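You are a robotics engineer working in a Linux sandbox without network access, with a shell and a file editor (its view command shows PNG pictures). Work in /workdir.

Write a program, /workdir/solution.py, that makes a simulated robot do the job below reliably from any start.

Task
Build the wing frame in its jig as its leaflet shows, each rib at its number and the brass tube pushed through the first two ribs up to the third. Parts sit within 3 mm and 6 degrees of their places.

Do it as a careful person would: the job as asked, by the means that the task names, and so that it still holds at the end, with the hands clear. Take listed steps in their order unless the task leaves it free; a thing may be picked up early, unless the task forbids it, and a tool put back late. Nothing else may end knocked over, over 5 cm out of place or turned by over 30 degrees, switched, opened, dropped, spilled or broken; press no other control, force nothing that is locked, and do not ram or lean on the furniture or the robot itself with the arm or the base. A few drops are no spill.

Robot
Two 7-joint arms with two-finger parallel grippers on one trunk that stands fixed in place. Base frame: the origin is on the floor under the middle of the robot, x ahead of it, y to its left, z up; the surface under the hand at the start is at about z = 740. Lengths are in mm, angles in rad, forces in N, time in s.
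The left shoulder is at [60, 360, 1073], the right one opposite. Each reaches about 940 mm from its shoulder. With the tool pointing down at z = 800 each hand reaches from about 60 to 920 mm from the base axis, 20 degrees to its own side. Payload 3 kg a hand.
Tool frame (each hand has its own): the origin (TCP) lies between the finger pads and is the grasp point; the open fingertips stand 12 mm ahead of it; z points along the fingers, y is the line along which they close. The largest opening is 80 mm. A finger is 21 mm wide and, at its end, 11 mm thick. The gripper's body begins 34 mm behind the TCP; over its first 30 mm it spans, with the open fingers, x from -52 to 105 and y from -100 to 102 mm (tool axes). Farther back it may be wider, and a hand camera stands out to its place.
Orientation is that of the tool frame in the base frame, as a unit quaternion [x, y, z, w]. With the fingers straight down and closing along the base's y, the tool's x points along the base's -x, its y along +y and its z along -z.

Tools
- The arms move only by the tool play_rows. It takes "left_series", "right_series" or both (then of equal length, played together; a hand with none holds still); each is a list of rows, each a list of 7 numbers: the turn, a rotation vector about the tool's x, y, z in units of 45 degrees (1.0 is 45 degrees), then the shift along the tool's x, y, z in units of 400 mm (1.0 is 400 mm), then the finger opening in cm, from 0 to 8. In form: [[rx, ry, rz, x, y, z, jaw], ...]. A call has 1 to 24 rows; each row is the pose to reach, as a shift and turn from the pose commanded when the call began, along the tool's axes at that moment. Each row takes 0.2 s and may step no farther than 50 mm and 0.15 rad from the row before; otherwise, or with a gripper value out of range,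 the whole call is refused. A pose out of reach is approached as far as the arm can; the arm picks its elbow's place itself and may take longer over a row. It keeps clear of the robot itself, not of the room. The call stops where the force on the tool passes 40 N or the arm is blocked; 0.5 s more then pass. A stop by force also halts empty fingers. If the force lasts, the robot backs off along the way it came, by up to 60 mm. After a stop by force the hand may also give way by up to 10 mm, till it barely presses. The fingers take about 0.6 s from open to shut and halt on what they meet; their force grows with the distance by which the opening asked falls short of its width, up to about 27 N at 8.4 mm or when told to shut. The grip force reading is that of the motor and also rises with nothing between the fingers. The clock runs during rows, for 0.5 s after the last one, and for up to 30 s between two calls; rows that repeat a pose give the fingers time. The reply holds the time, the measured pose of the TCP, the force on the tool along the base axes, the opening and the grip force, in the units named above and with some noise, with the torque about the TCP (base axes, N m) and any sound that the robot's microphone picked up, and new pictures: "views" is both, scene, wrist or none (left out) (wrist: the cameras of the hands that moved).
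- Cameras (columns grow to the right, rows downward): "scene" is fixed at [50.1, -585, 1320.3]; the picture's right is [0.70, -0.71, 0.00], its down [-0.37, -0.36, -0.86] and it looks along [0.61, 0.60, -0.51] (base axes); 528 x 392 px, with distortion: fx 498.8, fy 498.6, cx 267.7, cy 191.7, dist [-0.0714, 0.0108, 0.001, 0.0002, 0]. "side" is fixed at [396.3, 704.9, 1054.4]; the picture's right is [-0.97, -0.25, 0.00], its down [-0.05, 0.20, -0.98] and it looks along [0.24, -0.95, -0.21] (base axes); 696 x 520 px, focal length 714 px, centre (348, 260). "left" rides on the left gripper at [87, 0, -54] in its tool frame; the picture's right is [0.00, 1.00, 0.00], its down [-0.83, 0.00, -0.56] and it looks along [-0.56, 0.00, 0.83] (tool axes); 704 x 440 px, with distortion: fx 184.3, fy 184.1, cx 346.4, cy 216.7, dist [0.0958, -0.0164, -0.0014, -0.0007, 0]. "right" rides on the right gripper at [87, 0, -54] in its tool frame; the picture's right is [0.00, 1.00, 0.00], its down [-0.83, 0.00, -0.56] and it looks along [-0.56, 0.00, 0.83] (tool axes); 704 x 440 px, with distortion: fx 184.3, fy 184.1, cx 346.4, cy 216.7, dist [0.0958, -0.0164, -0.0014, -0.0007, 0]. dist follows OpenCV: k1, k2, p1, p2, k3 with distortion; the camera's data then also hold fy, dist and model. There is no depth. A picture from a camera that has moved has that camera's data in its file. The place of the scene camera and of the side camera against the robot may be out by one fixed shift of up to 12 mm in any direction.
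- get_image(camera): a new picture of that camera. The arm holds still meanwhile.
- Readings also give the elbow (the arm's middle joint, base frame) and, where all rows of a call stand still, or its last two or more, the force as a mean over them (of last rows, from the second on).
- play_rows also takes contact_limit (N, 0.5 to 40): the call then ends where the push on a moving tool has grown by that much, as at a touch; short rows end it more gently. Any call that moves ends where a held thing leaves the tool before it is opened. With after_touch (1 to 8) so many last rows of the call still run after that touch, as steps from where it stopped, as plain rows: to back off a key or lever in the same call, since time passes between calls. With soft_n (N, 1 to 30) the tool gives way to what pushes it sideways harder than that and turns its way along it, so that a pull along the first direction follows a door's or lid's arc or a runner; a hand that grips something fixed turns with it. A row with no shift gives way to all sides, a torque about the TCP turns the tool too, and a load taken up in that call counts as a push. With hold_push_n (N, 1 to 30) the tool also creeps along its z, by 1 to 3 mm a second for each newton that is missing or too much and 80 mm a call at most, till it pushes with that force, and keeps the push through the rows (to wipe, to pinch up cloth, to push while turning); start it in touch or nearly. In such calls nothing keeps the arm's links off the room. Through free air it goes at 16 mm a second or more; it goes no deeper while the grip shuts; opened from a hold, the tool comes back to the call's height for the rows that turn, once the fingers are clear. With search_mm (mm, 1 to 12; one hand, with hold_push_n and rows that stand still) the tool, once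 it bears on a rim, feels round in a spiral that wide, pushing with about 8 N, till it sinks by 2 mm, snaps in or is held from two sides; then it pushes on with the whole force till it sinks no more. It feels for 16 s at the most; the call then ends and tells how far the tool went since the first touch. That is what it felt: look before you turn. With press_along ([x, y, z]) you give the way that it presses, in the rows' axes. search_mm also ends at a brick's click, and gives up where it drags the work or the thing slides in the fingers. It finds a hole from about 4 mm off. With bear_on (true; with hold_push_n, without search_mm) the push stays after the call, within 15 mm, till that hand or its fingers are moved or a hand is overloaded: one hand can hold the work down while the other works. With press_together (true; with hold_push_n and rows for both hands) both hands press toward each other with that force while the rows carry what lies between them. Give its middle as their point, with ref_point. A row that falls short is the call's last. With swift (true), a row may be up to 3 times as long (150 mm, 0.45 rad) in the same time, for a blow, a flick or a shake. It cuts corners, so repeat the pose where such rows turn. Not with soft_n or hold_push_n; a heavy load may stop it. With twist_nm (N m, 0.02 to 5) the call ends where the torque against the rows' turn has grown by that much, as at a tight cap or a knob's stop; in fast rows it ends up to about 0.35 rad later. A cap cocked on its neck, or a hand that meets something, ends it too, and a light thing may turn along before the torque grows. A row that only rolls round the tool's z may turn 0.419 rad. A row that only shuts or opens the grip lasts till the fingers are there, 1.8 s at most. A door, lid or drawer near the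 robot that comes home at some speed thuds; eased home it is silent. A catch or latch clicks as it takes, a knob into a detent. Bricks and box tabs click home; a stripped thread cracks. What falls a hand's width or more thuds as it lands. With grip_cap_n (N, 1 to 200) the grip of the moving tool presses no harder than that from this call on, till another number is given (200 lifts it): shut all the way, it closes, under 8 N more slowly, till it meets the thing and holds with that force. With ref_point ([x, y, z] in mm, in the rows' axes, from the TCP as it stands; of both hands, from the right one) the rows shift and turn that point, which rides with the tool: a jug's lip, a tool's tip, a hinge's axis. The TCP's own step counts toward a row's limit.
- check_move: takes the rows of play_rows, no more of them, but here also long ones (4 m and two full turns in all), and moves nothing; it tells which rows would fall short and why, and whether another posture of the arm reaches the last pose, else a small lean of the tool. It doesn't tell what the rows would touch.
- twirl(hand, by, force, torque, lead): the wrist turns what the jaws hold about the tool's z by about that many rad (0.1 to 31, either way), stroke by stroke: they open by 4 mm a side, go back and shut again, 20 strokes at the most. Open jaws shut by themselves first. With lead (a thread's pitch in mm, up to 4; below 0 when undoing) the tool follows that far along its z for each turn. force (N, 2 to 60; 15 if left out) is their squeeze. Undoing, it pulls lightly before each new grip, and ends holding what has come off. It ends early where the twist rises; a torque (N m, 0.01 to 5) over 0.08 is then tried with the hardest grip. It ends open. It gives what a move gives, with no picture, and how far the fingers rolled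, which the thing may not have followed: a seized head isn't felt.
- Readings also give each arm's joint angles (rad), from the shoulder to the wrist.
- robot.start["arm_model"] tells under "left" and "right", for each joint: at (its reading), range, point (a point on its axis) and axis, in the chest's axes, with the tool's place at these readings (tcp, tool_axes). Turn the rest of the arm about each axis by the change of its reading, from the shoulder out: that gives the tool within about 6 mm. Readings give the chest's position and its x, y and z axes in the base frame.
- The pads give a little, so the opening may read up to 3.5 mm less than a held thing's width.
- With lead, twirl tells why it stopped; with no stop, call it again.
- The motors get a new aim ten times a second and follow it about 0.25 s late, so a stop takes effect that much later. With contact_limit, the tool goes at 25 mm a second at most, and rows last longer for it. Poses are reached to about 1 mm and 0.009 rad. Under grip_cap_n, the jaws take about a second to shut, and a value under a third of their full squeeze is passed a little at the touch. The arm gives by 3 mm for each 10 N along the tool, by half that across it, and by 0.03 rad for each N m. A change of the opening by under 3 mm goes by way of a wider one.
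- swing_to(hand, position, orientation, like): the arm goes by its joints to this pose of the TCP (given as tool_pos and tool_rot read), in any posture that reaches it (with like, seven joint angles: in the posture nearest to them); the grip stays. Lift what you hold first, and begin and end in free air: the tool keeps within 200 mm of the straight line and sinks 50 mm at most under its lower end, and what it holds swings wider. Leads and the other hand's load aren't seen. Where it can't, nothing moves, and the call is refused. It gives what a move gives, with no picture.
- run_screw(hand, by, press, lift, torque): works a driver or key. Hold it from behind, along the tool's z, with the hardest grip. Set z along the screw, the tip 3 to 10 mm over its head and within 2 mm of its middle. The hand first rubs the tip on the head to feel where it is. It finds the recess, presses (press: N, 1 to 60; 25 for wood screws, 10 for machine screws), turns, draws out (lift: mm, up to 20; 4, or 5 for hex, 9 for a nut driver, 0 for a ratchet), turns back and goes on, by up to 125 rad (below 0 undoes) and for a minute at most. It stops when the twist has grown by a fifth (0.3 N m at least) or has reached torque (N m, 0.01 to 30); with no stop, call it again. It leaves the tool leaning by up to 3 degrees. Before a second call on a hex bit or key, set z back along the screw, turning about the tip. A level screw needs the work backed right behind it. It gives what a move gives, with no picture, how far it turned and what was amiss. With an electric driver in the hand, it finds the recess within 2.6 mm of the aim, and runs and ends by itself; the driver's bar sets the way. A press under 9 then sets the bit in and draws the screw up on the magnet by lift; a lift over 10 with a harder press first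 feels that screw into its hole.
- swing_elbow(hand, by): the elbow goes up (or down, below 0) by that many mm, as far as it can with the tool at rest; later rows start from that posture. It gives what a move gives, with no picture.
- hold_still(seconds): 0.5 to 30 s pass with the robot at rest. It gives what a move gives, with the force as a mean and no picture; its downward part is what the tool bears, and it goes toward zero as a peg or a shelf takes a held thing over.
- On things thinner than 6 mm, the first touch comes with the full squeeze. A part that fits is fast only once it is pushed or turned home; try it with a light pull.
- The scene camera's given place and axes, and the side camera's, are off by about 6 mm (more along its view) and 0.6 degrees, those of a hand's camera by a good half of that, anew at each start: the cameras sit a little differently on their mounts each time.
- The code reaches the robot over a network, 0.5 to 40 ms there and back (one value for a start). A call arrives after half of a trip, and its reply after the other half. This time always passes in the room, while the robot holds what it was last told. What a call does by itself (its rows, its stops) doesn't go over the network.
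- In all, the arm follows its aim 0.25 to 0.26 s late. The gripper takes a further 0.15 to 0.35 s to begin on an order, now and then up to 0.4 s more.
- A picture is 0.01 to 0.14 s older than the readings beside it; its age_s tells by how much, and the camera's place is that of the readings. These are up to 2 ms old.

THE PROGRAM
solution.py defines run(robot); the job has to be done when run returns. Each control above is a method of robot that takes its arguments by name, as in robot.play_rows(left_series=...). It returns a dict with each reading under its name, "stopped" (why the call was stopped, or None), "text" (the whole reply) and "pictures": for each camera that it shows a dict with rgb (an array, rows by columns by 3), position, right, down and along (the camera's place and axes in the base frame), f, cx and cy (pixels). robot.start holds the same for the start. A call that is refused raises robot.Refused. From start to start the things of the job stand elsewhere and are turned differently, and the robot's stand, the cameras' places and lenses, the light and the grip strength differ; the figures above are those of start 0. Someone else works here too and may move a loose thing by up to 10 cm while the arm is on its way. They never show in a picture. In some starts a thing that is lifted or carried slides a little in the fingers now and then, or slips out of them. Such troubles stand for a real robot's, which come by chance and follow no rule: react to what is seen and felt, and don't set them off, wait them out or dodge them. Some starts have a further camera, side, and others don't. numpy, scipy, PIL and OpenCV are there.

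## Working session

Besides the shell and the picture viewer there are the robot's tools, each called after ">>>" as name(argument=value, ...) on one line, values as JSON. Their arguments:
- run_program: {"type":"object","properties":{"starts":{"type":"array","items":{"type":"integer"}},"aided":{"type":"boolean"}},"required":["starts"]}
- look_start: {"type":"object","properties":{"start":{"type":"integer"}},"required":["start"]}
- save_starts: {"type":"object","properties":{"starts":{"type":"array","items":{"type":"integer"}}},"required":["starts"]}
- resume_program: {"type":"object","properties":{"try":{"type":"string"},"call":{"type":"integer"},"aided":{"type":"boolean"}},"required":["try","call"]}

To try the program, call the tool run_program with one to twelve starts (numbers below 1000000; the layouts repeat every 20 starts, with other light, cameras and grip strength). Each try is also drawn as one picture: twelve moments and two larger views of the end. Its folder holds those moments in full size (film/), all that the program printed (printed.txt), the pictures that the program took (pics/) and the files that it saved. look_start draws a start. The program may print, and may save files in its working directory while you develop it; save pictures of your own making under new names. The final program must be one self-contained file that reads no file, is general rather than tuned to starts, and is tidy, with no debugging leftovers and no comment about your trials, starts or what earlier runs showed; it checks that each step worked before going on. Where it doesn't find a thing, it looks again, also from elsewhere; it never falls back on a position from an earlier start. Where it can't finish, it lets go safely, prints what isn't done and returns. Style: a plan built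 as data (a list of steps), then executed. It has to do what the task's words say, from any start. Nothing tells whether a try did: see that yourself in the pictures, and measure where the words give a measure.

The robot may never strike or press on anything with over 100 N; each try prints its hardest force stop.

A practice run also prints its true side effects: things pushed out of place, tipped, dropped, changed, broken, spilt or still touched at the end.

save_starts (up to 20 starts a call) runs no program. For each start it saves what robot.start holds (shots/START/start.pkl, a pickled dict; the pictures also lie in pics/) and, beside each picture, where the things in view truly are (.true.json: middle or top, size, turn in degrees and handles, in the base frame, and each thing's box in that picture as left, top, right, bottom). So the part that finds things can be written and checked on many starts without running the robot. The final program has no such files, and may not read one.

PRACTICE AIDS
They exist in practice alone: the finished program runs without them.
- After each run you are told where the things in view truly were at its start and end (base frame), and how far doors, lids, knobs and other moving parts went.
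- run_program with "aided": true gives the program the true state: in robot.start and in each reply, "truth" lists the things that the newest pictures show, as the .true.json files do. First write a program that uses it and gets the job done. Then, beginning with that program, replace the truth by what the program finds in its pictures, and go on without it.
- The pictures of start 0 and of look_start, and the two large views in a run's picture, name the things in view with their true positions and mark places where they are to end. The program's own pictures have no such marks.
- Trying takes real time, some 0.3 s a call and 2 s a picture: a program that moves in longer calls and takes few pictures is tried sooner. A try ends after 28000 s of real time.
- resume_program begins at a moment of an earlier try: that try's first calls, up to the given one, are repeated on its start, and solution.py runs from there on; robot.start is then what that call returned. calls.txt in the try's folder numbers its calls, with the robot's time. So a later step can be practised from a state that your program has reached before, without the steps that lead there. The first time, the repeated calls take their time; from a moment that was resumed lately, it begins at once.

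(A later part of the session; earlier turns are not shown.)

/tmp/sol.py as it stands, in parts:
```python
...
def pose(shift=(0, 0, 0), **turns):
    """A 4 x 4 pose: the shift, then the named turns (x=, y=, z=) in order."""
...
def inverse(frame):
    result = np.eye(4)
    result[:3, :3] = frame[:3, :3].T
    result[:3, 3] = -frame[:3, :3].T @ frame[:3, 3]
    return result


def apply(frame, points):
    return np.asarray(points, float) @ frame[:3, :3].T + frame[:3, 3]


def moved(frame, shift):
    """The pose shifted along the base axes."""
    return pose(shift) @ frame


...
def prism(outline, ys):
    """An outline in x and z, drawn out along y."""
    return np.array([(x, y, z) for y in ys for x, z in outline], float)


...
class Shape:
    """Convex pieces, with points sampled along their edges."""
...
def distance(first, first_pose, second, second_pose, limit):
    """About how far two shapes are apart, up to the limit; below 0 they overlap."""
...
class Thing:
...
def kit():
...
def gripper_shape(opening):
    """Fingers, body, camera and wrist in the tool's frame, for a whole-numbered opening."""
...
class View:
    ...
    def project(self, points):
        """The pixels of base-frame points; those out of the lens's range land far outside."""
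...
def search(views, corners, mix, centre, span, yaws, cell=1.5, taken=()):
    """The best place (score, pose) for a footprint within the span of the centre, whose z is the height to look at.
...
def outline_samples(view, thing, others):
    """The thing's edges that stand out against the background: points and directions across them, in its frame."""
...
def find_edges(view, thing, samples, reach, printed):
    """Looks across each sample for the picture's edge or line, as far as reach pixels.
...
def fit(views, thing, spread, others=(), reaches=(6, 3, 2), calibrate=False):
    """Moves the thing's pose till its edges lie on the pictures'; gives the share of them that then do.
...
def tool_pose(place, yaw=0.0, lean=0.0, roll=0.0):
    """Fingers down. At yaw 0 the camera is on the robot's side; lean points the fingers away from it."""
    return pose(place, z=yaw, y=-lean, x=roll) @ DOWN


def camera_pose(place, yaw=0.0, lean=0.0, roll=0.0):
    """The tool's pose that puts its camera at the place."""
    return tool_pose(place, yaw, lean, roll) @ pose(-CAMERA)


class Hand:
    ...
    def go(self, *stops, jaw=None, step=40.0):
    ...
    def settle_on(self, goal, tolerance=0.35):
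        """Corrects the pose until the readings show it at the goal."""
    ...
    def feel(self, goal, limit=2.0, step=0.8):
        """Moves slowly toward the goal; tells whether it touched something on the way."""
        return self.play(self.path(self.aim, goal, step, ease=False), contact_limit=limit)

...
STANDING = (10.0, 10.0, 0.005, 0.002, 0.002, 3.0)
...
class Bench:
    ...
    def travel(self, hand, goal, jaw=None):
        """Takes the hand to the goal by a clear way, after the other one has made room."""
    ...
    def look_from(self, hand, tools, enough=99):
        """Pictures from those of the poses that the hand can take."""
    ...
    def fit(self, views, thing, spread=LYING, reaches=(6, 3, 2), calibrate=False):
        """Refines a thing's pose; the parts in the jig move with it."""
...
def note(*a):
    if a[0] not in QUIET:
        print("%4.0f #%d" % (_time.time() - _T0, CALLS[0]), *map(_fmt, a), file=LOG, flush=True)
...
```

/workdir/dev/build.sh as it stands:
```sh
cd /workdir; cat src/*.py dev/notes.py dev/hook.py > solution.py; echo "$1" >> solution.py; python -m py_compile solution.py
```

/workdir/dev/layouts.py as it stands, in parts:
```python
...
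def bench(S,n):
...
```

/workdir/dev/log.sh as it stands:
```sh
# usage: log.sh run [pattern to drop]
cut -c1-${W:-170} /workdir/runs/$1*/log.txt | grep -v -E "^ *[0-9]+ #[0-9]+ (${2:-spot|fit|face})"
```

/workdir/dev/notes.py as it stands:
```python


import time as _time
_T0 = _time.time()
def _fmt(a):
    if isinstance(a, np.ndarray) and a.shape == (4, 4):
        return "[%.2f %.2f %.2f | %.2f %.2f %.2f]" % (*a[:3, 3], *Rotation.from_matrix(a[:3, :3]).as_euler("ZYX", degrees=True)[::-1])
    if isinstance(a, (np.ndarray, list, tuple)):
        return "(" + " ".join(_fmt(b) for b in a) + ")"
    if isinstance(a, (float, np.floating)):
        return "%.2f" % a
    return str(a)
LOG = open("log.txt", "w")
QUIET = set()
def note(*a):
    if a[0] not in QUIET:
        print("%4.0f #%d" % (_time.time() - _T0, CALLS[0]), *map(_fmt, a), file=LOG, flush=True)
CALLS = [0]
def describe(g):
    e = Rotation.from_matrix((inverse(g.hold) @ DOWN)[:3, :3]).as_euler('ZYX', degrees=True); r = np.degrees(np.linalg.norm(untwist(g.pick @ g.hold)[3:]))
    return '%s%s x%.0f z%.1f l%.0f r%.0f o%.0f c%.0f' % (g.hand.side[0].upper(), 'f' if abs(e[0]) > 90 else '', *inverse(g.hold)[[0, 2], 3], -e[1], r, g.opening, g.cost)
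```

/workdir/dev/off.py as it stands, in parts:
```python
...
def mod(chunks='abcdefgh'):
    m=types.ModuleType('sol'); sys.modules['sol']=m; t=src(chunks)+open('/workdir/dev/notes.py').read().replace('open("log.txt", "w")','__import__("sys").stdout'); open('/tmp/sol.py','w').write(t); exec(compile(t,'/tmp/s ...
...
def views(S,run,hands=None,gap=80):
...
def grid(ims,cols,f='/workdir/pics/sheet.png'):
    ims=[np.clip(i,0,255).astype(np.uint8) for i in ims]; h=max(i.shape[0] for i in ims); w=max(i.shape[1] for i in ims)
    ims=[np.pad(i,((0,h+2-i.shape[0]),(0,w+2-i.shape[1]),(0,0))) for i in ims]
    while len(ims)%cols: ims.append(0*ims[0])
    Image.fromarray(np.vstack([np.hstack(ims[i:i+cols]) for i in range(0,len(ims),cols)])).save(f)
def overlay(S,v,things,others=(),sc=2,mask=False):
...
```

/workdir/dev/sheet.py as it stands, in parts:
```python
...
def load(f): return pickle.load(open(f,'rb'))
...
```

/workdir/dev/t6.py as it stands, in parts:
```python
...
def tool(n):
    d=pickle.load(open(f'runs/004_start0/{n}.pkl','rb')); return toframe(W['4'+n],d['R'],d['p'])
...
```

```bash
cd /workdir; head -8 runs/022_start6/log.txt | cut -c1-160; head -8 runs/022_start9/log.txt | cut -c1-160; echo; grep -E 'spot rib|fit rib [12]|T-moved tip|tip block' runs/022_start4/log.txt | head -50 | cut -c1-150; echo; grep -E 'behind|rake|leaflet' runs/022_start5/log.txt | cut -c1-160
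```

```text
  23 #17 spot jig 0.64 [539.00 -65.00 754.20 | 0.00 0.00 0.00]
  24 #17 face jig (0.22 0.10) [540.54 -67.14 754.20 | 0.00 0.00 -0.39]
  24 #17 Traceback (most recent call last):
  File "solution.py", line 1255, in run
    if not RESUME: bench.survey()
                   ~~~~~~~~~~~~^^
  File "solution.py", line 780, in survey
    self.find_fixtures(views)
  29 #18 spot jig 0.84 [584.00 -227.00 754.20 | 0.00 0.00 0.00]
  32 #18 face jig (0.36 0.08) [587.76 -229.33 754.20 | 0.00 0.00 -0.09]
  32 #18 Traceback (most recent call last):
  File "solution.py", line 1255, in run
    if not RESUME: bench.survey()
                   ~~~~~~~~~~~~^^
  File "solution.py", line 780, in survey
    self.find_fixtures(views)

  34 #18 spot rib holder 0.60 [554.00 156.00 740.00 | 0.00 0.00 10.00]
  73 #41 spot rib holder 0.60 [550.00 154.00 740.00 | 0.00 0.00 10.00]
  78 #41 spot rib 1 0.78 [648.66 158.55 752.00 | 0.00 0.00 99.49]
  78 #41 fit rib 1 6 0.72 [648.79 158.04 752.21 | 0.00 -0.00 99.30] moved [-0.52 -0.05 0.21 | 0.00 -0.00 -0.18]
  79 #41 spot rib 2 0.57 [552.47 138.23 752.00 | 0.00 0.00 99.49]
  79 #41 fit rib 2 6 0.88 [554.61 139.43 752.12 | 0.00 -0.00 99.58] moved [0.83 -2.31 0.12 | 0.00 -0.00 0.10]
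  80 #41 spot rib 3 0.81 [490.85 129.18 752.00 | 0.00 0.00 99.49]
  81 #41 spot rib 4 0.86 [585.53 145.00 752.00 | 0.00 0.00 99.49]
  81 #41 spot rib 5 0.76 [459.28 123.91 752.00 | 0.00 0.00 99.49]
  82 #41 spot rib 6 0.91 [617.10 150.28 752.00 | 0.00 0.00 99.49]
  83 #41 spot rib 7 0.82 [522.41 134.46 752.00 | 0.00 0.00 99.49]
  84 #41 spot tip block 0.86 [738.50 88.00 740.00 | 0.00 0.00 76.00]
  85 #41 face tip block (0.97 0.46) [737.91 89.50 739.89 | 0.00 -0.00 76.61]
  88 #41 STATE lay tip block
 104 #41 route tip block 18.77 56 False R x-3 z15.0 l0 r0 o38 c8
 118 #47 fit tip block 2 0.98 [738.35 89.34 739.83 | 0.00 -0.00 76.40] moved [-0.05 -0.46 -0.06 | 0.00 0.00 -0.21]
 126 #47 route tip block 18.89 56 False R x-3 z15.0 l0 r0 o38 c8
 150 #71 route tip block 8.73 0 False R x-3 z18.0 l8 r0 o42 c9
 158 #77 T-moved tip block (738.00 89.00 750.00 -13.00 0.00) (684.00 102.00 750.00 -15.00 0.00)
 162 #81 fit tip block 3 0.17 [690.46 102.39 739.69 | 0.00 0.00 80.36] moved [0.85 3.43 -0.14 | 0.00 0.00 3.96]
 162 #81 SETBACK tip block the tip block is not where it was
 186 #100 spot rib holder 0.59 [550.00 154.00 740.00 | 0.00 0.00 10.00]
 189 #100 spot rib 1 0.76 [648.87 158.41 752.00 | 0.00 0.00 99.45]
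 189 #100 fit rib 1 6 0.73 [648.91 157.86 752.17 | 0.00 -0.00 99.23] moved [-0.55 0.05 0.17 | 0.00 -0.00 -0.21]
 189 #100 spot rib 2 0.57 [552.67 138.15 752.00 | 0.00 0.00 99.45]
 190 #100 fit rib 2 6 0.87 [554.76 139.36 752.04 | 0.00 -0.00 99.54] moved [0.86 -2.25 0.04 | 0.00 -0.00 0.09]
 190 #100 spot rib 3 0.80 [491.04 129.14 752.00 | 0.00 0.00 99.45]
 190 #100 spot rib 4 0.87 [585.74 144.90 752.00 | 0.00 0.00 99.45]
 191 #100 spot rib 5 0.76 [459.48 123.89 752.00 | 0.00 0.00 99.45]
 191 #100 spot rib 6 0.90 [617.31 150.15 752.00 | 0.00 0.00 99.45]
 192 #100 spot rib 7 0.82 [522.61 134.39 752.00 | 0.00 0.00 99.45]
 192 #100 spot tip block 0.88 [684.50 101.50 740.00 | 0.00 0.00 76.00]
 193 #100 face tip block (0.95 0.44) [684.17 102.35 740.26 | -0.00 -0.00 75.15]
 194 #100 STATE lay tip block
 196 #100 route tip block 9.33 0 False R x-17 z18.0 l0 r0 o42 c9
 214 #110 fit tip block 3 0.95 [684.70 102.41 740.31 | -0.00 0.00 74.92] moved [0.19 -0.50 0.04 | 0.00 0.00 -0.23]
 215 #110 fit rib 1 3 0.88 [650.31 157.02 751.82 | 0.01 0.00 99.54] moved [-1.05 -1.25 -0.35 | 0.00 0.00 0.31]
 217 #110 route tip block 9.33 0 False R x-17 z18.0 l0 r0 o42 c9
 225 #122 gripped tip block 29.90 (0.29 -0.08 0.29) (0.02 0.22 0.20)
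 227 #123 STATE seat tip block
 234 #126 T-held tip block (-0.51 0.27 -0.56) (-90.00 0.00)
 234 #126 fit tip block 1 0.91 [527.63 -316.98 797.60 | 0.16 -0.13 0.42] moved [0.22 0.21 -0.11 | 0.05 0.22 0.19]
 234 #126 HOLD tip block 0.91 [0.22 0.21 -0.11 | 0.05 0.22 0.19] 29.90
 248 #140 T-moved tip block (527.00 -317.00 807.00 -90.00 0.00) (526.00 -316.00 777.00 -90.00 0.00)
 250 #142 fit tip block 2 0.98 [525.75 -315.30 766.99 | 0.62 0.00 0.34] moved [-0.38 0.14 -0.17 | 0.61 0.01 0.29]
 250 #142 PLACED tip block 0.98 [-0.28 -0.12 -0.13 | 0.63 0.02 0.31]
 526 #372 fit rib 1 3 0.86 [649.83 155.61 752.00 | 0.01 0.00 99.43] moved [-1.31 0.72 0.18 | 0.00 0.00 -0.11]
 544 #394 fit rib 1 1 0.70 [504.85 -9.81 798.84 | 0.05 -0.02 0.08] moved [-0.11 0.25 -0.19 | -0.07 0.21 0.08]
 560 #410 fit rib 1 2 0.88 [503.48 -10.24 767.06 | -0.18 0.43 0.04] moved [-0.95 -0.30 0.15 | -0.20 0.43 -0.06]
 573 #421 fit rib 2 3 0.89 [554.89 140.36 752.31 | 0.00 -0.00 99.32] moved [0.96 -0.29 0.27 | -0.00 -0.00 -0.21]

  37 #18 fit leaflet 6 0.43 [845.22 -24.32 740.00 | 0.00 -0.00 0.84] moved [-0.58 4.88 0.00 | 0.00 -0.00 -0.16]
  76 #41 fit leaflet 6 0.57 [840.78 -29.51 740.00 | -0.00 -0.00 0.34] moved [-2.68 1.72 0.00 | -0.00 -0.00 -0.66]
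 313 #214 rake right True 8 1 -25 7 4.50
 327 #220 rake right True 0 1 -25 7 4.00
 334 #229 behind False (0.02 -0.22 0.25) (0.00 0.60 0.10)
 339 #237 raked False (-21.58 -0.72 0.55) (-21.98 -0.87 0.00) (-0.40 0.30 1.10)
 380 #281 rake right True 0 1 -25 -1 4.00
 387 #291 behind False (0.39 0.11 -0.26) (0.60 -0.20 -1.10)
 392 #299 raked False (-12.51 -0.89 -0.16) (-11.99 -0.47 0.00) (-0.10 -0.20 0.90)
 398 #300 rake right True 16 1 25 -1 9.00
 415 #306 rake right True 16 1 25 -1 9.00
 424 #315 behind True (0.07 0.81 4.78) (-0.60 -0.50 -0.40)
 425 #316 SETBACK trailing edge the fingers found no room behind the trailing edge
 451 #336 fit leaflet 6 0.59 [840.66 -29.63 740.00 | -0.00 -0.00 0.37] moved [-2.66 1.55 0.00 | -0.00 -0.00 -0.63]
 460 #336 rake right True 16 1 25 -1 9.00
 476 #345 rake right True 16 1 25 -1 9.00
 481 #349 behind True (-0.22 -0.00 4.46) (-0.40 0.60 -0.30)
 482 #350 SETBACK trailing edge the fingers found no room behind the trailing edge
 508 #370 fit leaflet 6 0.59 [840.75 -29.51 740.00 | -0.00 -0.00 0.33] moved [-2.64 1.69 0.00 | -0.00 -0.00 -0.67]
```

```bash
cd /workdir; for s in 3 4 5 7; do echo == $s; grep -E 'HOLD|T-held|poke|fed|pushed|gripped|set down' runs/022_start$s/log.txt | awk '{$1="";print}' | cut -c1-110 | python -c "
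import sys,re
L=[l.strip() for l in sys.stdin]; out=''
for l in L:
    w=l.split(' ',1)[1]
    if w.startswith('gripped'): out+='\n'+re.sub(r' \(.*','',w[8:])
    elif w.startswith('T-held'): out+=' T'+re.search(r'\(.*',w)[0]
    elif w.startswith('HOLD'): out+=' H'+re.search(r'\d\.\d\d \[.*\]',w)[0]
    elif w.startswith('poke'): out+=' p%s'%re.search(r'\[\S+ \S+ (\S+)',w)[1]
    else: out+=' '+re.sub(r' \|.*','',w)
print(out.replace('.00',''))"; done
```

```text
== 3

tip block 29.70 set down [0.11 0.08 -0.06
tip block 29.60 T(-1.97 0.08 -0.42) (-90 0) H0.90 [-2.14 0.29 -0.37 | -0 -0 0.11] p0.57
lower spar 7 T(-0.43 -0.10 -0.61) (-90 0) H0.91 [-0 0.26 -0.52 | -0.02 -0.76 -0.10] p12.38 p0.21
leading edge 7.10 T(0.97 0.23 -0.92) (-87 0) H0.83 [-0 0.19 0.06 | -0.02 -0.02 -0.15] p0.78
trailing edge 14.80 T(-0.15 -0.20 -0.04) (-98 3) H0.92 [-0.31 0.38 -0.92 | -0.01 -0.08 -0.15] p0.93
rib 1 3.50 T(0.42 -0.28 -0.90) (-90 0) H0.84 [0.28 0.02 0.01 | -0.05 -0.06 -0.15] p0.45
rib 2 3.50 T(1.22 0.06 -0.41) (-90 0) H0.76 [1.02 0.19 -0.19 | -0.07 0.46 -0.09] p0.40
rib 3 3.60 T(-1.16 -0.01 0.37) (-90 0) H0.86 [-0.70 0.15 0.26 | -0.05 -0.39 -0.02] p-0.77
rib 4 3.20 T(-0.14 -0.34 -0.77) (-89 0) H0.75 [-0.23 0.03 -0.29 | -0.03 -0.09 0] p1.52
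rib 5 2.90 T(-0.12 0.52 0.67) (-90 0) H0.81 [0.29 0.18 0.07 | -0.05 -0.03 -0.04] p-0.94
rib 6 3 T(-0.70 -0.25 -0.25) (-90 0) H0.62 [0.24 0.06 0.01 | -0 0 -0.04] p0.05
rib 7 3 T(-0.54 0.14 1.02) (-90 1) H0.77 [-0.14 0.38 0.46 | -0.07 0.08 -0.13] p-0.86
upper spar 7.20 T(1.41 0.51 -0.06) (-90 2) H0.84 [0.17 0.75 -1.15 | -0.06 -0.24 0.03] p6.90 p4.54 p0.62
tube 6.80 T(-0.42 0.15 0.07) (-90 0) H0.89 [0.56 0.25 -0.58 | 0 -0.31 -0.13] fed False [45.28 -0.66 0.38 fed False [42.29 -0.04 0.16 pushed False [-2.35 -0.10 -0.30 pushed False [0.35 -0.80 -0.60
== 4

tip block 29.90 T(-0.51 0.27 -0.56) (-90 0) H0.91 [0.22 0.21 -0.11 | 0.05 0.22 0.19] p0.45
lower spar 7.10 T(-0.34 -0.06 -3.57) (-90 3) H0.91 [-0 -0.04 -1.44 | 0 1.15 -0.02] p1.09
leading edge 7.30 T(-0.67 -0.09 0.20) (-87 2) H0.91 [-0 -0.21 0.06 | 0.02 -0.61 0.01] p-0.57
trailing edge 15.20 T(-0.15 -0.03 -0.26) (-98 3) H0.92 [0.23 -0.04 -0.78 | 0.01 -0.07 0.08] p0.82
rib 1 3.60 T(14.75 179.99 -47.72) (9 0) H0.70 [-0.11 0.25 -0.19 | -0.07 0.21 0.08] p0.12
rib 2 3.70 T(1.82 43.08 -32.90) (-90 0) H0.82 [-0.73 -0 -0.40 | 0.01 0.02 -0.03] p4.96 p5.02 p6.76 p1.06
rib 3 3.10 T(-0.21 0.20 0.07) (-89 0) H0.86 [0.51 -0.01 0.38 | -0.04 -0.88 0.09] p0.69
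rib 4 3.30 T(-0.55 0.38 -0.19) (-90 0) H0.83 [0.68 0.06 -0.08 | -0.07 0.13 0.06] p-0.19
rib 5 3.10 T(0.14 0.26 -0.55) (-89 0) H0.81 [0.63 0.19 -0.07 | -0.06 0.06 -0.04] p-0.25
rib 6 3.10 T(-0.51 0.27 0.10) (-90 0) H0.83 [0.32 -0.10 0.09 | 0.01 0.03 0.05] p-0.42
rib 7 3 T(-0.94 0.03 0.65) (-89 0) H0.79 [0.08 0.12 -0.09 | -0.04 -0.02 -0.01] p-0.38
upper spar 6.90 T(0.83 -0.49 -0.36) (-90 0) H0.88 [0.12 -0.10 -1.48 | 0.01 -0.54 0] p1.82 p4.98 p1.52
tube 6.70 T(-0.13 -0.02 0.35) (-90 3) H0.92 [0.87 -0.52 -0.51 | -0 -0.26 0.09] fed True [71.24 -0.95 -0.37 fed True [78.54 1.81 0.78 fed True [65.74 -0.83 -0.52 fed False [46.94 -0.22 0.38 fed True [43.34 -0.82 -0.52 fed False [42.84 0.78 0.68 pushed True [-7.51 -0.53 -1.15 pushed True [-7.51 -0.13 -1.05
== 5

tip block 29.20 set down [0.37 0.06 0.66
tip block 29.40 T(0.63 -0.24 -1.82) (-90 0) H0.67 [-0.08 0.02 -0.31 | 0.04 2.61 0.03] p2.34 p2.14 p2.03 p2.03 p2.13 p2.14 p2.13
lower spar 7.10 T(-0.01 -0.11 0.48) (-90 1) H0.91 [-0 -0.09 -0.51 | 0.01 -0.30 0.11] p0.17
leading edge 7.10 T(0.81 -0.27 0.09) (-88 1) H0.91 [0.51 -0.33 0.12 | 0.04 -0.12 0.06] p-0.07
rib 1 3.50 T(0.15 0.51 -1.94) (-90 0) H0.91 [-0.48 0.03 -0.15 | -0.01 0.57 0.01] p0.99
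rib 2 3.60 T(-0.19 -0.48 0.15) (-90 0) H0.92 [-0.95 0.14 0.44 | -0.02 0.88 0.18] p-0.01
rib 3 2.80 T(0.11 0.55 -0.26) (-90 0) H0.81 [-0.22 -0.11 0.78 | -0.02 -0.78 0.11] p0.06
rib 4 3.50 T(-0.02 -0.11 1.45) (-90 0) H0.81 [-0.83 0.22 0.79 | -0.02 0.74 0.29] p-0.99
rib 5 3.40 T(-0.07 -0.40 0.45) (-90 0) H0.80 [0.54 -0.19 0.77 | 0.04 0.23 0.07] p-0.60
rib 6 2.80 T(0.87 0.18 -1.67) (-90 0) H0.82 [0.61 0.22 -0.33 | -0.03 0.30 0.23] p1.99 p1.69
rib 7 3.10 T(-0.11 -0.58 -1.74) (-90 1) H0.81 [-0.23 0.02 0.12 | -0.01 0.01 -0] p1.36
upper spar 6.90 T(0.64 0.09 -0.03) (-90 0) H0.88 [0.05 -0.33 -0.78 | 0.03 -0.19 -0.05] p4.34 p4.57 p1.05
tube 7.30 T(-1.14 -0.20 1.46) (-90 0) H0.87 [0.24 -0.33 -0.19 | -0 -0.47 0.08] fed False [47.91 0.27 -0.24 fed False [41.32 -0.37 -0.25 pushed False [-2.98 -0.39 -0.44 pushed False [-0.08 -0.10 -0.14
== 7

tip block 30 set down [0.16 0.35 -1.21
tip block 29.90 T(-0.48 -0.54 0.19) (-90 0) H0.93 [0.21 -0.46 -0.39 | 0.02 0.05 0.13] p0.65
lower spar 7 T(0.27 -0.51 -1.06) (-90 0) H0.92 [-0 -0.21 -1.15 | 0.02 -0.18 -0.02] p1.29
leading edge 7.20 T(0 -0.30 1.46) (-87 1) H0.92 [-0.05 0.02 0.64 | 0.01 -0.06 -0.10] p-0.71
trailing edge 14.90 T(0.26 0.53 -0.73) (-97 3) H0.92 [0.06 -0.24 -0.44 | 0.01 -0.08 0.18] p0.67
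rib 1 3.20 T(0.64 0.08 -1.23) (-90 0) H0.92 [0.36 -0.56 -0.28 | 0.15 0.01 0.08] p0.91
rib 2 3.60 T(-0.72 -0.16 -2.25) (-90 0) H0.86 [-1.22 -0.17 -0.75 | 0.02 0.34 0.07] p1.68
rib 3 3.10 T(0.59 0.08 0.25) (-90 0) H0.85 [0.33 -0.37 0.25 | 0.08 -0.53 0.15] p0.19
rib 4 3.10 T(-0.41 0.34 0.13) (-90 0) H0.82 [0.46 -0.49 -0.01 | 0.09 -0.01 0.19] p-0.11
rib 5 3.30 T(0.35 -0.27 -2.56) (-90 0) H0.82 [-0.47 -0.21 -0.71 | 0.07 -0.24 0.04] p1.99 p7.63 p2.08 p2.08 p1.85 p7.93 p7.35
rib 6 2.90 T(-0.15 -0.32 -0.51) (-90 1) H0.82 [0.55 -0.28 0.30 | 0.07 0.01 0.09] p0.16
rib 7 3 T(-0.03 0.12 -0.59) (-90 0) H0.82 [0.33 -0.49 -0.11 | 0.13 -0.14 0.14] p0.43
upper spar 6.90 T(1.01 -0.27 -0.71) (-90 0) H0.89 [0.02 0.17 -0.61 | -0.01 -0.19 -0.15] p4.39 p4.51 p1.11
tube 6.80 T(0.90 -0.19 -1.16) (-90 4) H0.92 [1.04 0.03 -1.53 | -0 -0.44 0.02] fed True [58.19 0.28 0.35 fed True [82.38 0.91 0.09 fed True [87.19 -1.59 0.09 fed False [46.88 -0.66 0.91 fed False [41.49 0.03 0.67 pushed False [-4.08 -0.28 0.03 pushed False [-1.08 1.02 0.33
```

```bash
cd /workdir/dev; grep -h 'fit leaflet' ../runs/02[0-2]*/log.txt | cut -c1-100; cat > t25.py <<'E'
from off import *
S=mod('abcde'); pose=S.pose
run='/workdir/runs/022_start5'
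st=pickle.load(open(run+'/state_300.pkl','rb'))
hands={s:types.SimpleNamespace(side=s,gap=80,tool=None,mount_error=h['mount_error']) for s,h in zip(('right','left'),st['hands'])}
V=views(S,run,hands)
K=S.kit()
for n,p in st['poses'].items(): K[n].pose=p
print([v.name for v in V][:60])
W=[V[1],V[5]]+[v for v in V if 322<int(v.name[:3])<345][:2]
grid([overlay(S,v,[K['leaflet']],list(K.values()),sc=1.2) for v in W],2)
E
python t25.py
```

```text
  22 #18 fit leaflet 6 0.32 [792.34 -132.54 740.00 | 0.00 0.00 0.95] moved [1.99 -0.46 -0.00 | 0.00 
  55 #43 fit leaflet 6 0.60 [788.47 -128.78 740.00 | -0.00 -0.00 -0.34] moved [-3.97 1.48 0.00 | -0.
  35 #17 fit leaflet 6 0.33 [890.02 -30.04 740.00 | 0.00 0.00 1.84] moved [-1.85 2.39 -0.00 | 0.00 0
  80 #42 fit leaflet 6 0.79 [890.80 -29.75 740.00 | -0.00 -0.00 -0.05] moved [-1.70 1.23 0.00 | -0.0
  35 #18 fit leaflet 6 0.75 [791.35 -77.73 740.00 | -0.00 -0.00 -0.38] moved [-1.66 1.24 0.00 | -0.0
  75 #41 fit leaflet 6 0.74 [790.01 -80.07 740.00 | -0.00 -0.00 0.13] moved [-0.52 0.79 0.00 | -0.00
 187 #100 fit leaflet 6 0.77 [790.08 -79.86 740.00 | -0.00 0.00 0.11] moved [-2.54 1.02 0.00 | -0.00
  37 #18 fit leaflet 6 0.43 [845.22 -24.32 740.00 | 0.00 -0.00 0.84] moved [-0.58 4.88 0.00 | 0.00 -
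  76 #41 fit leaflet 6 0.57 [840.78 -29.51 740.00 | -0.00 -0.00 0.34] moved [-2.68 1.72 0.00 | -0.00
 451 #336 fit leaflet 6 0.59 [840.66 -29.63 740.00 | -0.00 -0.00 0.37] moved [-2.66 1.55 0.00 | -0.0
 508 #370 fit leaflet 6 0.59 [840.75 -29.51 740.00 | -0.00 -0.00 0.33] moved [-2.64 1.69 0.00 | -0.0
  26 #18 fit leaflet 6 0.58 [836.49 -76.25 740.00 | 0.00 0.00 -0.41] moved [-1.79 5.91 -0.00 | 0.00 
  69 #41 fit leaflet 6 0.69 [840.52 -79.43 740.00 | -0.00 -0.00 0.17] moved [-1.13 -1.17 0.00 | -0.0
['007_right', '009_right', '011_right', '019_left', '021_left', '023_left', '026_left', '028_left', '031_left', '035_left', '041_right', '044_right', '046_right', '049_right', '053_right', '060_left', '062_left', '064_left', '101_right', '103_right', '106_right', '120_right', '203_right', '205_right', '209_right', '211_right', '213_right', '235_right', '244_right', '246_right', '249_right', '251_right', '253_right', '274_right', '276_right', '279_right', '300_right', '315_right', '318_right', '340_right', '342_right', '344_right', '362_right', '364_right', '367_right', '372_left', '374_left', '376_left', '382_right', '384_right', '386_right', '399_right', '401_right', '403_right', '408_left', '411_left', '413_left', '419_right', '421_right', '423_right']
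```

View /workdir/pics/sheet.png

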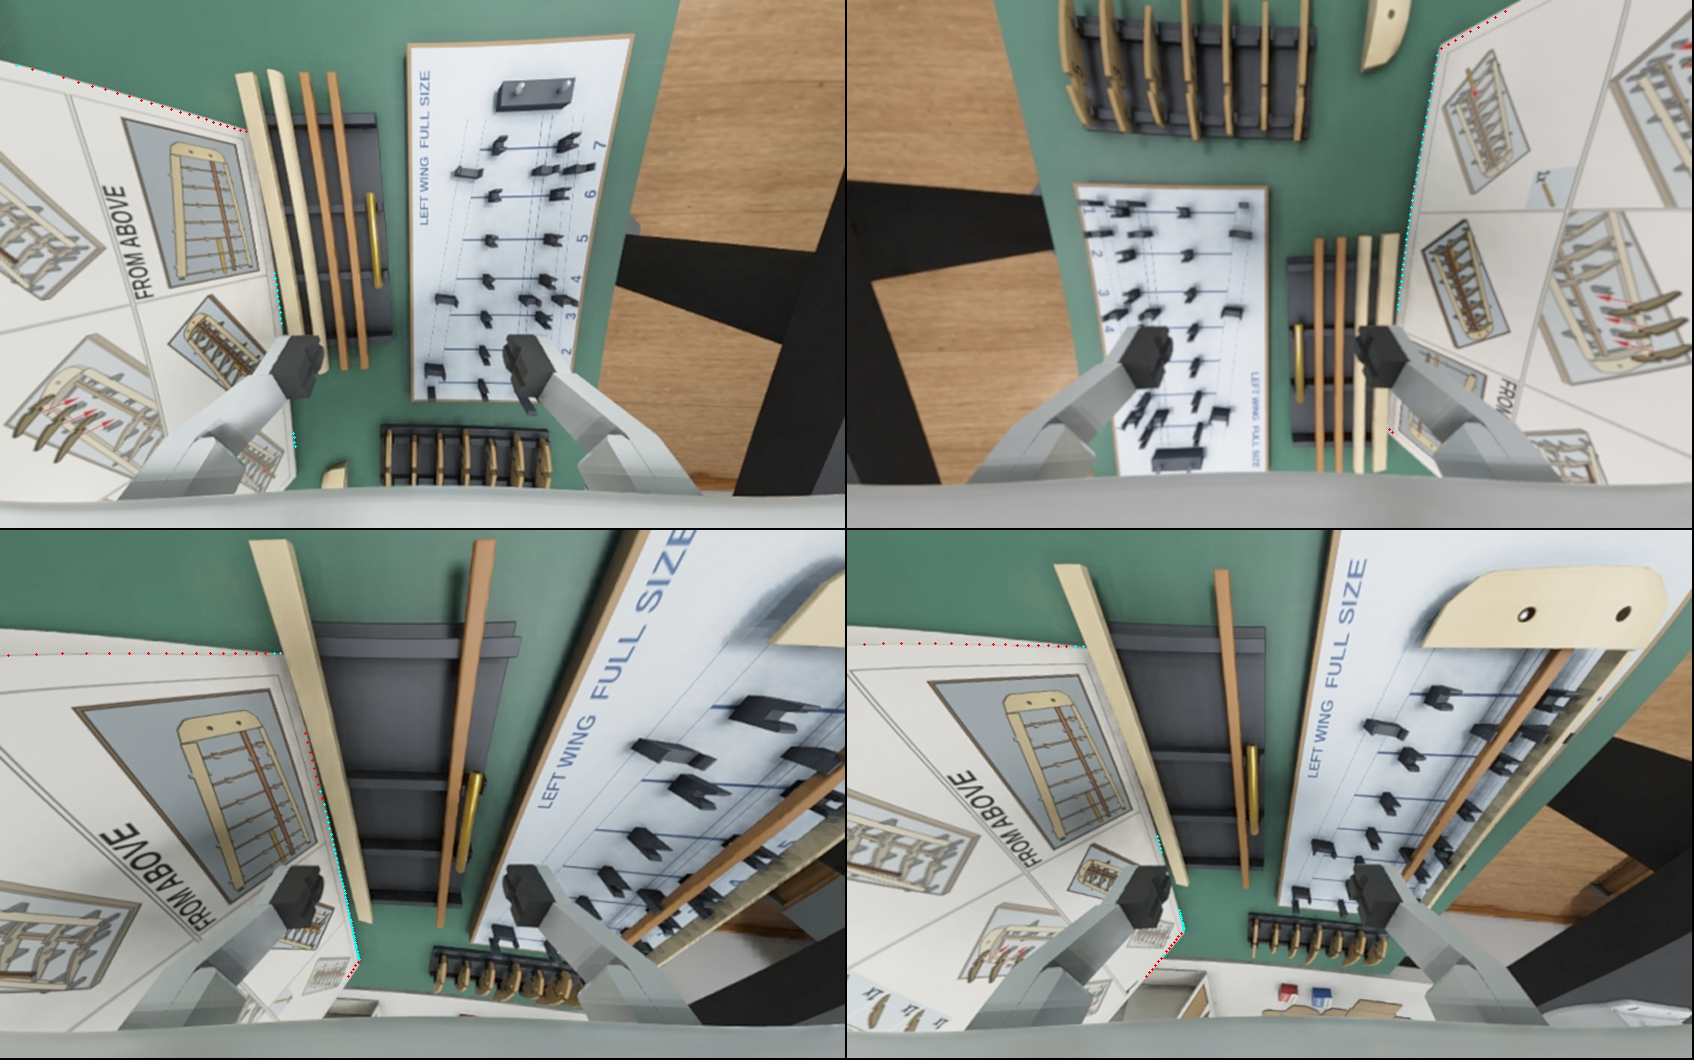

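```bash
cd /workdir; cat > /tmp/x.py <<'E'
def main(bench):
    hand=bench.hands[0]; L=bench.leaflet.pose; note("leaflet",L)
    def probe(tag,f,x0,x1):
        bench.travel(hand,moved(f(x0),(-20,0,40)),4); hand.go(f(x0),step=15); hand.settle_on(f(x0))
        t=hand.feel(f(x1),1.0,0.6)
        note("probe",tag,t,(hand.tool@inverse(f(0)))[:3,3], (hand.tool-f(0))[:3,3],hand.force)
        hand.go(f(x0),step=15)
    for z in (16,30,60,100):
        probe("tip%d"%z,lambda x: L@tool_pose((x+z*134/265,85,z),0,25)@pose((10.9,0,-12)),-12,8)
    for roll in (0,9,-9):
        f=lambda x: L@tool_pose((x,85,40),90,0,roll)
        xs=np.arange(-110,0,.25); x=next(x for x in xs if distance(gripper_shape(4),f(x),bench.leaflet.bulk,L,2)<=0)
        if apply(f(x),gripper_shape(4).corners)[:,2].min()>745 and roll!=99:
            try: probe("body%d"%roll,lambda d: f(x+d),-10,14)
            except Setback as e: note(e)
    views=bench.look_from(hand,[camera_pose((680,y,1000),90,-22) for y in (-285,-165,-45)])
    bench.fit(views,bench.leaflet,STANDING); note("leaflet",bench.leaflet.pose)
E
sh dev/build.sh "$(cat /tmp/x.py)"
```

```text
(no output)
```

>>> run_program(starts=[2], aided=true)

```text
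start 2: the program ran to its end; ended at 241 s after 125 calls; force stops 0; side effects: none; picture: runs/023_start2/film.png
truly, at the start (base frame, mm): wing jig middle [539.0, -220.0, 763.0], turned -90.0 degrees; first rib middle [542.0, 94.0, 762.0], turned -16.0 degrees; second rib middle [634.0, 66.0, 762.0], turned -16.0 degrees; third rib middle [479.0, 107.0, 762.0], turned -16.0 degrees; fourth rib middle [571.0, 79.0, 762.0], turned -16.0 degrees; fifth rib middle [447.0, 112.0, 762.0], turned -16.0 degrees; sixth rib middle [601.0, 67.0, 762.0], turned -16.0 degrees; seventh rib middle [508.0, 91.0, 762.0], turned -16.0 degrees; spruce spar middle [700.0, -220.0, 761.0], turned -90.0 degrees; spruce spar middle [723.0, -220.0, 761.0], turned -90.0 degrees; balsa leading edge middle [746.0, -220.0, 763.0], turned -90.0 degrees; balsa trailing edge middle [773.0, -220.0, 761.0], turned -90.0 degrees; brass joiner tube middle [677.0, -220.0, 762.0], turned -90.0 degrees; balsa tip block middle [721.0, 39.0, 750.0], turned -15.0 degrees; rib holder middle [538.0, 79.0, 749.0], turned -16.0 degrees; brass nose weight middle [480.0, -520.0, 752.0], turned -90.0 degrees
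truly, at the end (base frame, mm): wing jig middle [539.0, -220.0, 763.0], turned -90.0 degrees; first rib middle [542.0, 94.0, 762.0], turned -16.0 degrees; second rib middle [634.0, 66.0, 762.0], turned -16.0 degrees; third rib middle [479.0, 107.0, 762.0], turned -16.0 degrees; fourth rib middle [571.0, 79.0, 762.0], turned -16.0 degrees; fifth rib middle [447.0, 112.0, 762.0], turned -16.0 degrees; sixth rib middle [601.0, 67.0, 762.0], turned -16.0 degrees; seventh rib middle [508.0, 91.0, 762.0], turned -16.0 degrees; spruce spar middle [700.0, -220.0, 761.0], turned -90.0 degrees; spruce spar middle [723.0, -220.0, 761.0], turned -90.0 degrees; balsa leading edge middle [746.0, -220.0, 763.0], turned -90.0 degrees; balsa trailing edge middle [773.0, -220.0, 761.0], turned -90.0 degrees; brass joiner tube middle [677.0, -220.0, 762.0], turned -90.0 degrees; balsa tip block middle [721.0, 39.0, 750.0], turned -15.0 degrees; brass nose weight middle [480.0, -520.0, 752.0], turned -90.0 degrees; brown mailer right back ear middle [454.0, 430.0, 741.0], turned to 0.0 degrees (shut 90.0, open 0.0)
truly, parts that move: brown mailer right back ear turns from 90 (shut) to 0 (open) degrees: 0 at the start, 0 to 0 on the way, 0 at the end; brown mailer right outer wall turns from 90 (shut) to 0 (open) degrees: -0 at the start, -0 to -0 on the way, -0 at the end
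```

```bash
cd /workdir; sh dev/log.sh 023
```

```text
  55 #43 mount right [2.17 -0.27 -1.60 | -0.16 -0.03 -0.11]
  56 #43 mount left [2.24 -3.03 -7.19 | -0.24 0.27 -0.23]
  65 #43 leaflet [788.26 -128.34 740.00 | 0.00 -0.00 -0.42]
  75 #53 probe tip16 True (-4.11 -1.39 0.04) (-3.42 0.59 -0.57) (-0.30 -0.40 0.40)
  81 #64 probe tip30 True (-0.62 5.18 -0.91) (-1.80 0.84 0.03) (-0.60 0.50 -0.20)
  89 #75 probe tip60 True (0.68 5.29 0.08) (0.93 0.15 -0.47) (-0.10 -0.10 -0.10)
  96 #81 probe tip100 True (4.55 -0.87 0.81) (5.21 0.50 0.23) (0.60 0.30 0.90)
 108 #94 probe body0 True (10.18 0.42 -1.64) (7.92 -0.44 0.40) (0.20 0.40 -0.20)
 114 #100 probe body9 True (3.83 -1.69 2.14) (6.17 0.07 0.10) (0.30 0.30 -0.10)
 123 #112 probe body-9 True (10.41 0.25 -0.44) (9.22 -1.13 0.60) (0.50 0.80 0.20)
 128 #116 T-moved wing frame leaflet (884.00 -130.00 873.00 -90.00 0.00) (887.00 -130.00 873.00 -91.00 0.00)
 132 #120 leaflet [792.38 -130.13 740.00 | 0.00 -0.00 -0.38]
```

```bash
cd /workdir/dev; python - <<'E'
import json,glob
for f in sorted(glob.glob('/workdir/shots/*/pics/*.true.json')):
    for t in json.load(open(f))['things']:
        if 'leaflet' in t['name']: print(f[14:30],t); break
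    else: continue
    if f[15]=='2': break
E
cat > t26.py <<'E'
from off import *
S=mod('abcde'); pose=S.pose
sets=[]
for run,stf,jx,jy in (('022_start5','state_41',589,-120),('022_start4','state_41',539,-170),('022_start3','state_42',639,-120),('022_start7','state_41',589,-170)):
    run='/workdir/runs/'+run; st=pickle.load(open(f'{run}/{stf}.pkl','rb'))
    hands={s:types.SimpleNamespace(side=s,gap=80,tool=None,mount_error=h['mount_error']) for s,h in zip(('right','left'),st['hands'])}
    V=views(S,run,hands)[:6]; K=S.kit()
    for n,p in st['poses'].items(): K[n].pose=p
    sets.append((V,[t for t in K.values() if t.name!='leaflet'],pose((jx+245-.5,jy+90-.3,740))))
P=dict(x0=2,z0=3,s=.56,w=210,dy=0)
def mk(P,p):
    x1=P['x0']+P['s']*(262-P['z0'])
    return S.Thing('l','fixture',S.Shape([S.prism([(P['x0'],P['z0']),(x1,262),(x1+3,262),(P['x0']+3,P['z0']-1)],(P['dy']-P['w'],P['dy']+P['w']))],6),S.PAPER,pose=p)
def score(P):
    tot=n=0
    for V,O,p in sets:
        t=mk(P,p)
        for v in V:
            q,px,nr,g=S.find_edges(v,t,S.outline_samples(v,t,O),5,False); m=np.sum((px-v.project(S.apply(t.pose,q)))*nr,1)
            tot+=np.sum(g*np.exp(-m*m/2/1.**2)); n+=len(q)
    return tot/n
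best=score(P)
for d in (2,2,1,1,.5,.5):
    for ks in (('x0',),('z0',),('s',),('w',),('dy',),('x0','z0')):
        for s in (d,-d):
            Q=dict(P)
            for k in ks: Q[k]+=s*(.01 if k=='s' else 1)*(-1 if len(ks)>1 and k=='z0' else 1)
            sc=score(Q)
            if sc>best: best,P=sc,Q
    print(best,P,flush=True)
E
python t26.py
```

```text
0.6933270700986084 {'x0': 4, 'z0': 5, 's': 0.5800000000000001, 'w': 210, 'dy': 0}
0.6933270700986084 {'x0': 4, 'z0': 5, 's': 0.5800000000000001, 'w': 210, 'dy': 0}
0.7546925078066783 {'x0': 4, 'z0': 4, 's': 0.5700000000000001, 'w': 210, 'dy': 1}
0.7745221109431084 {'x0': 5, 'z0': 3, 's': 0.56, 'w': 211, 'dy': 1}
0.7766122106615431 {'x0': 5, 'z0': 2.5, 's': 0.5650000000000001, 'w': 211, 'dy': 1}
0.7768232302614313 {'x0': 5, 'z0': 2.5, 's': 0.5700000000000001, 'w': 211, 'dy': 1}
```

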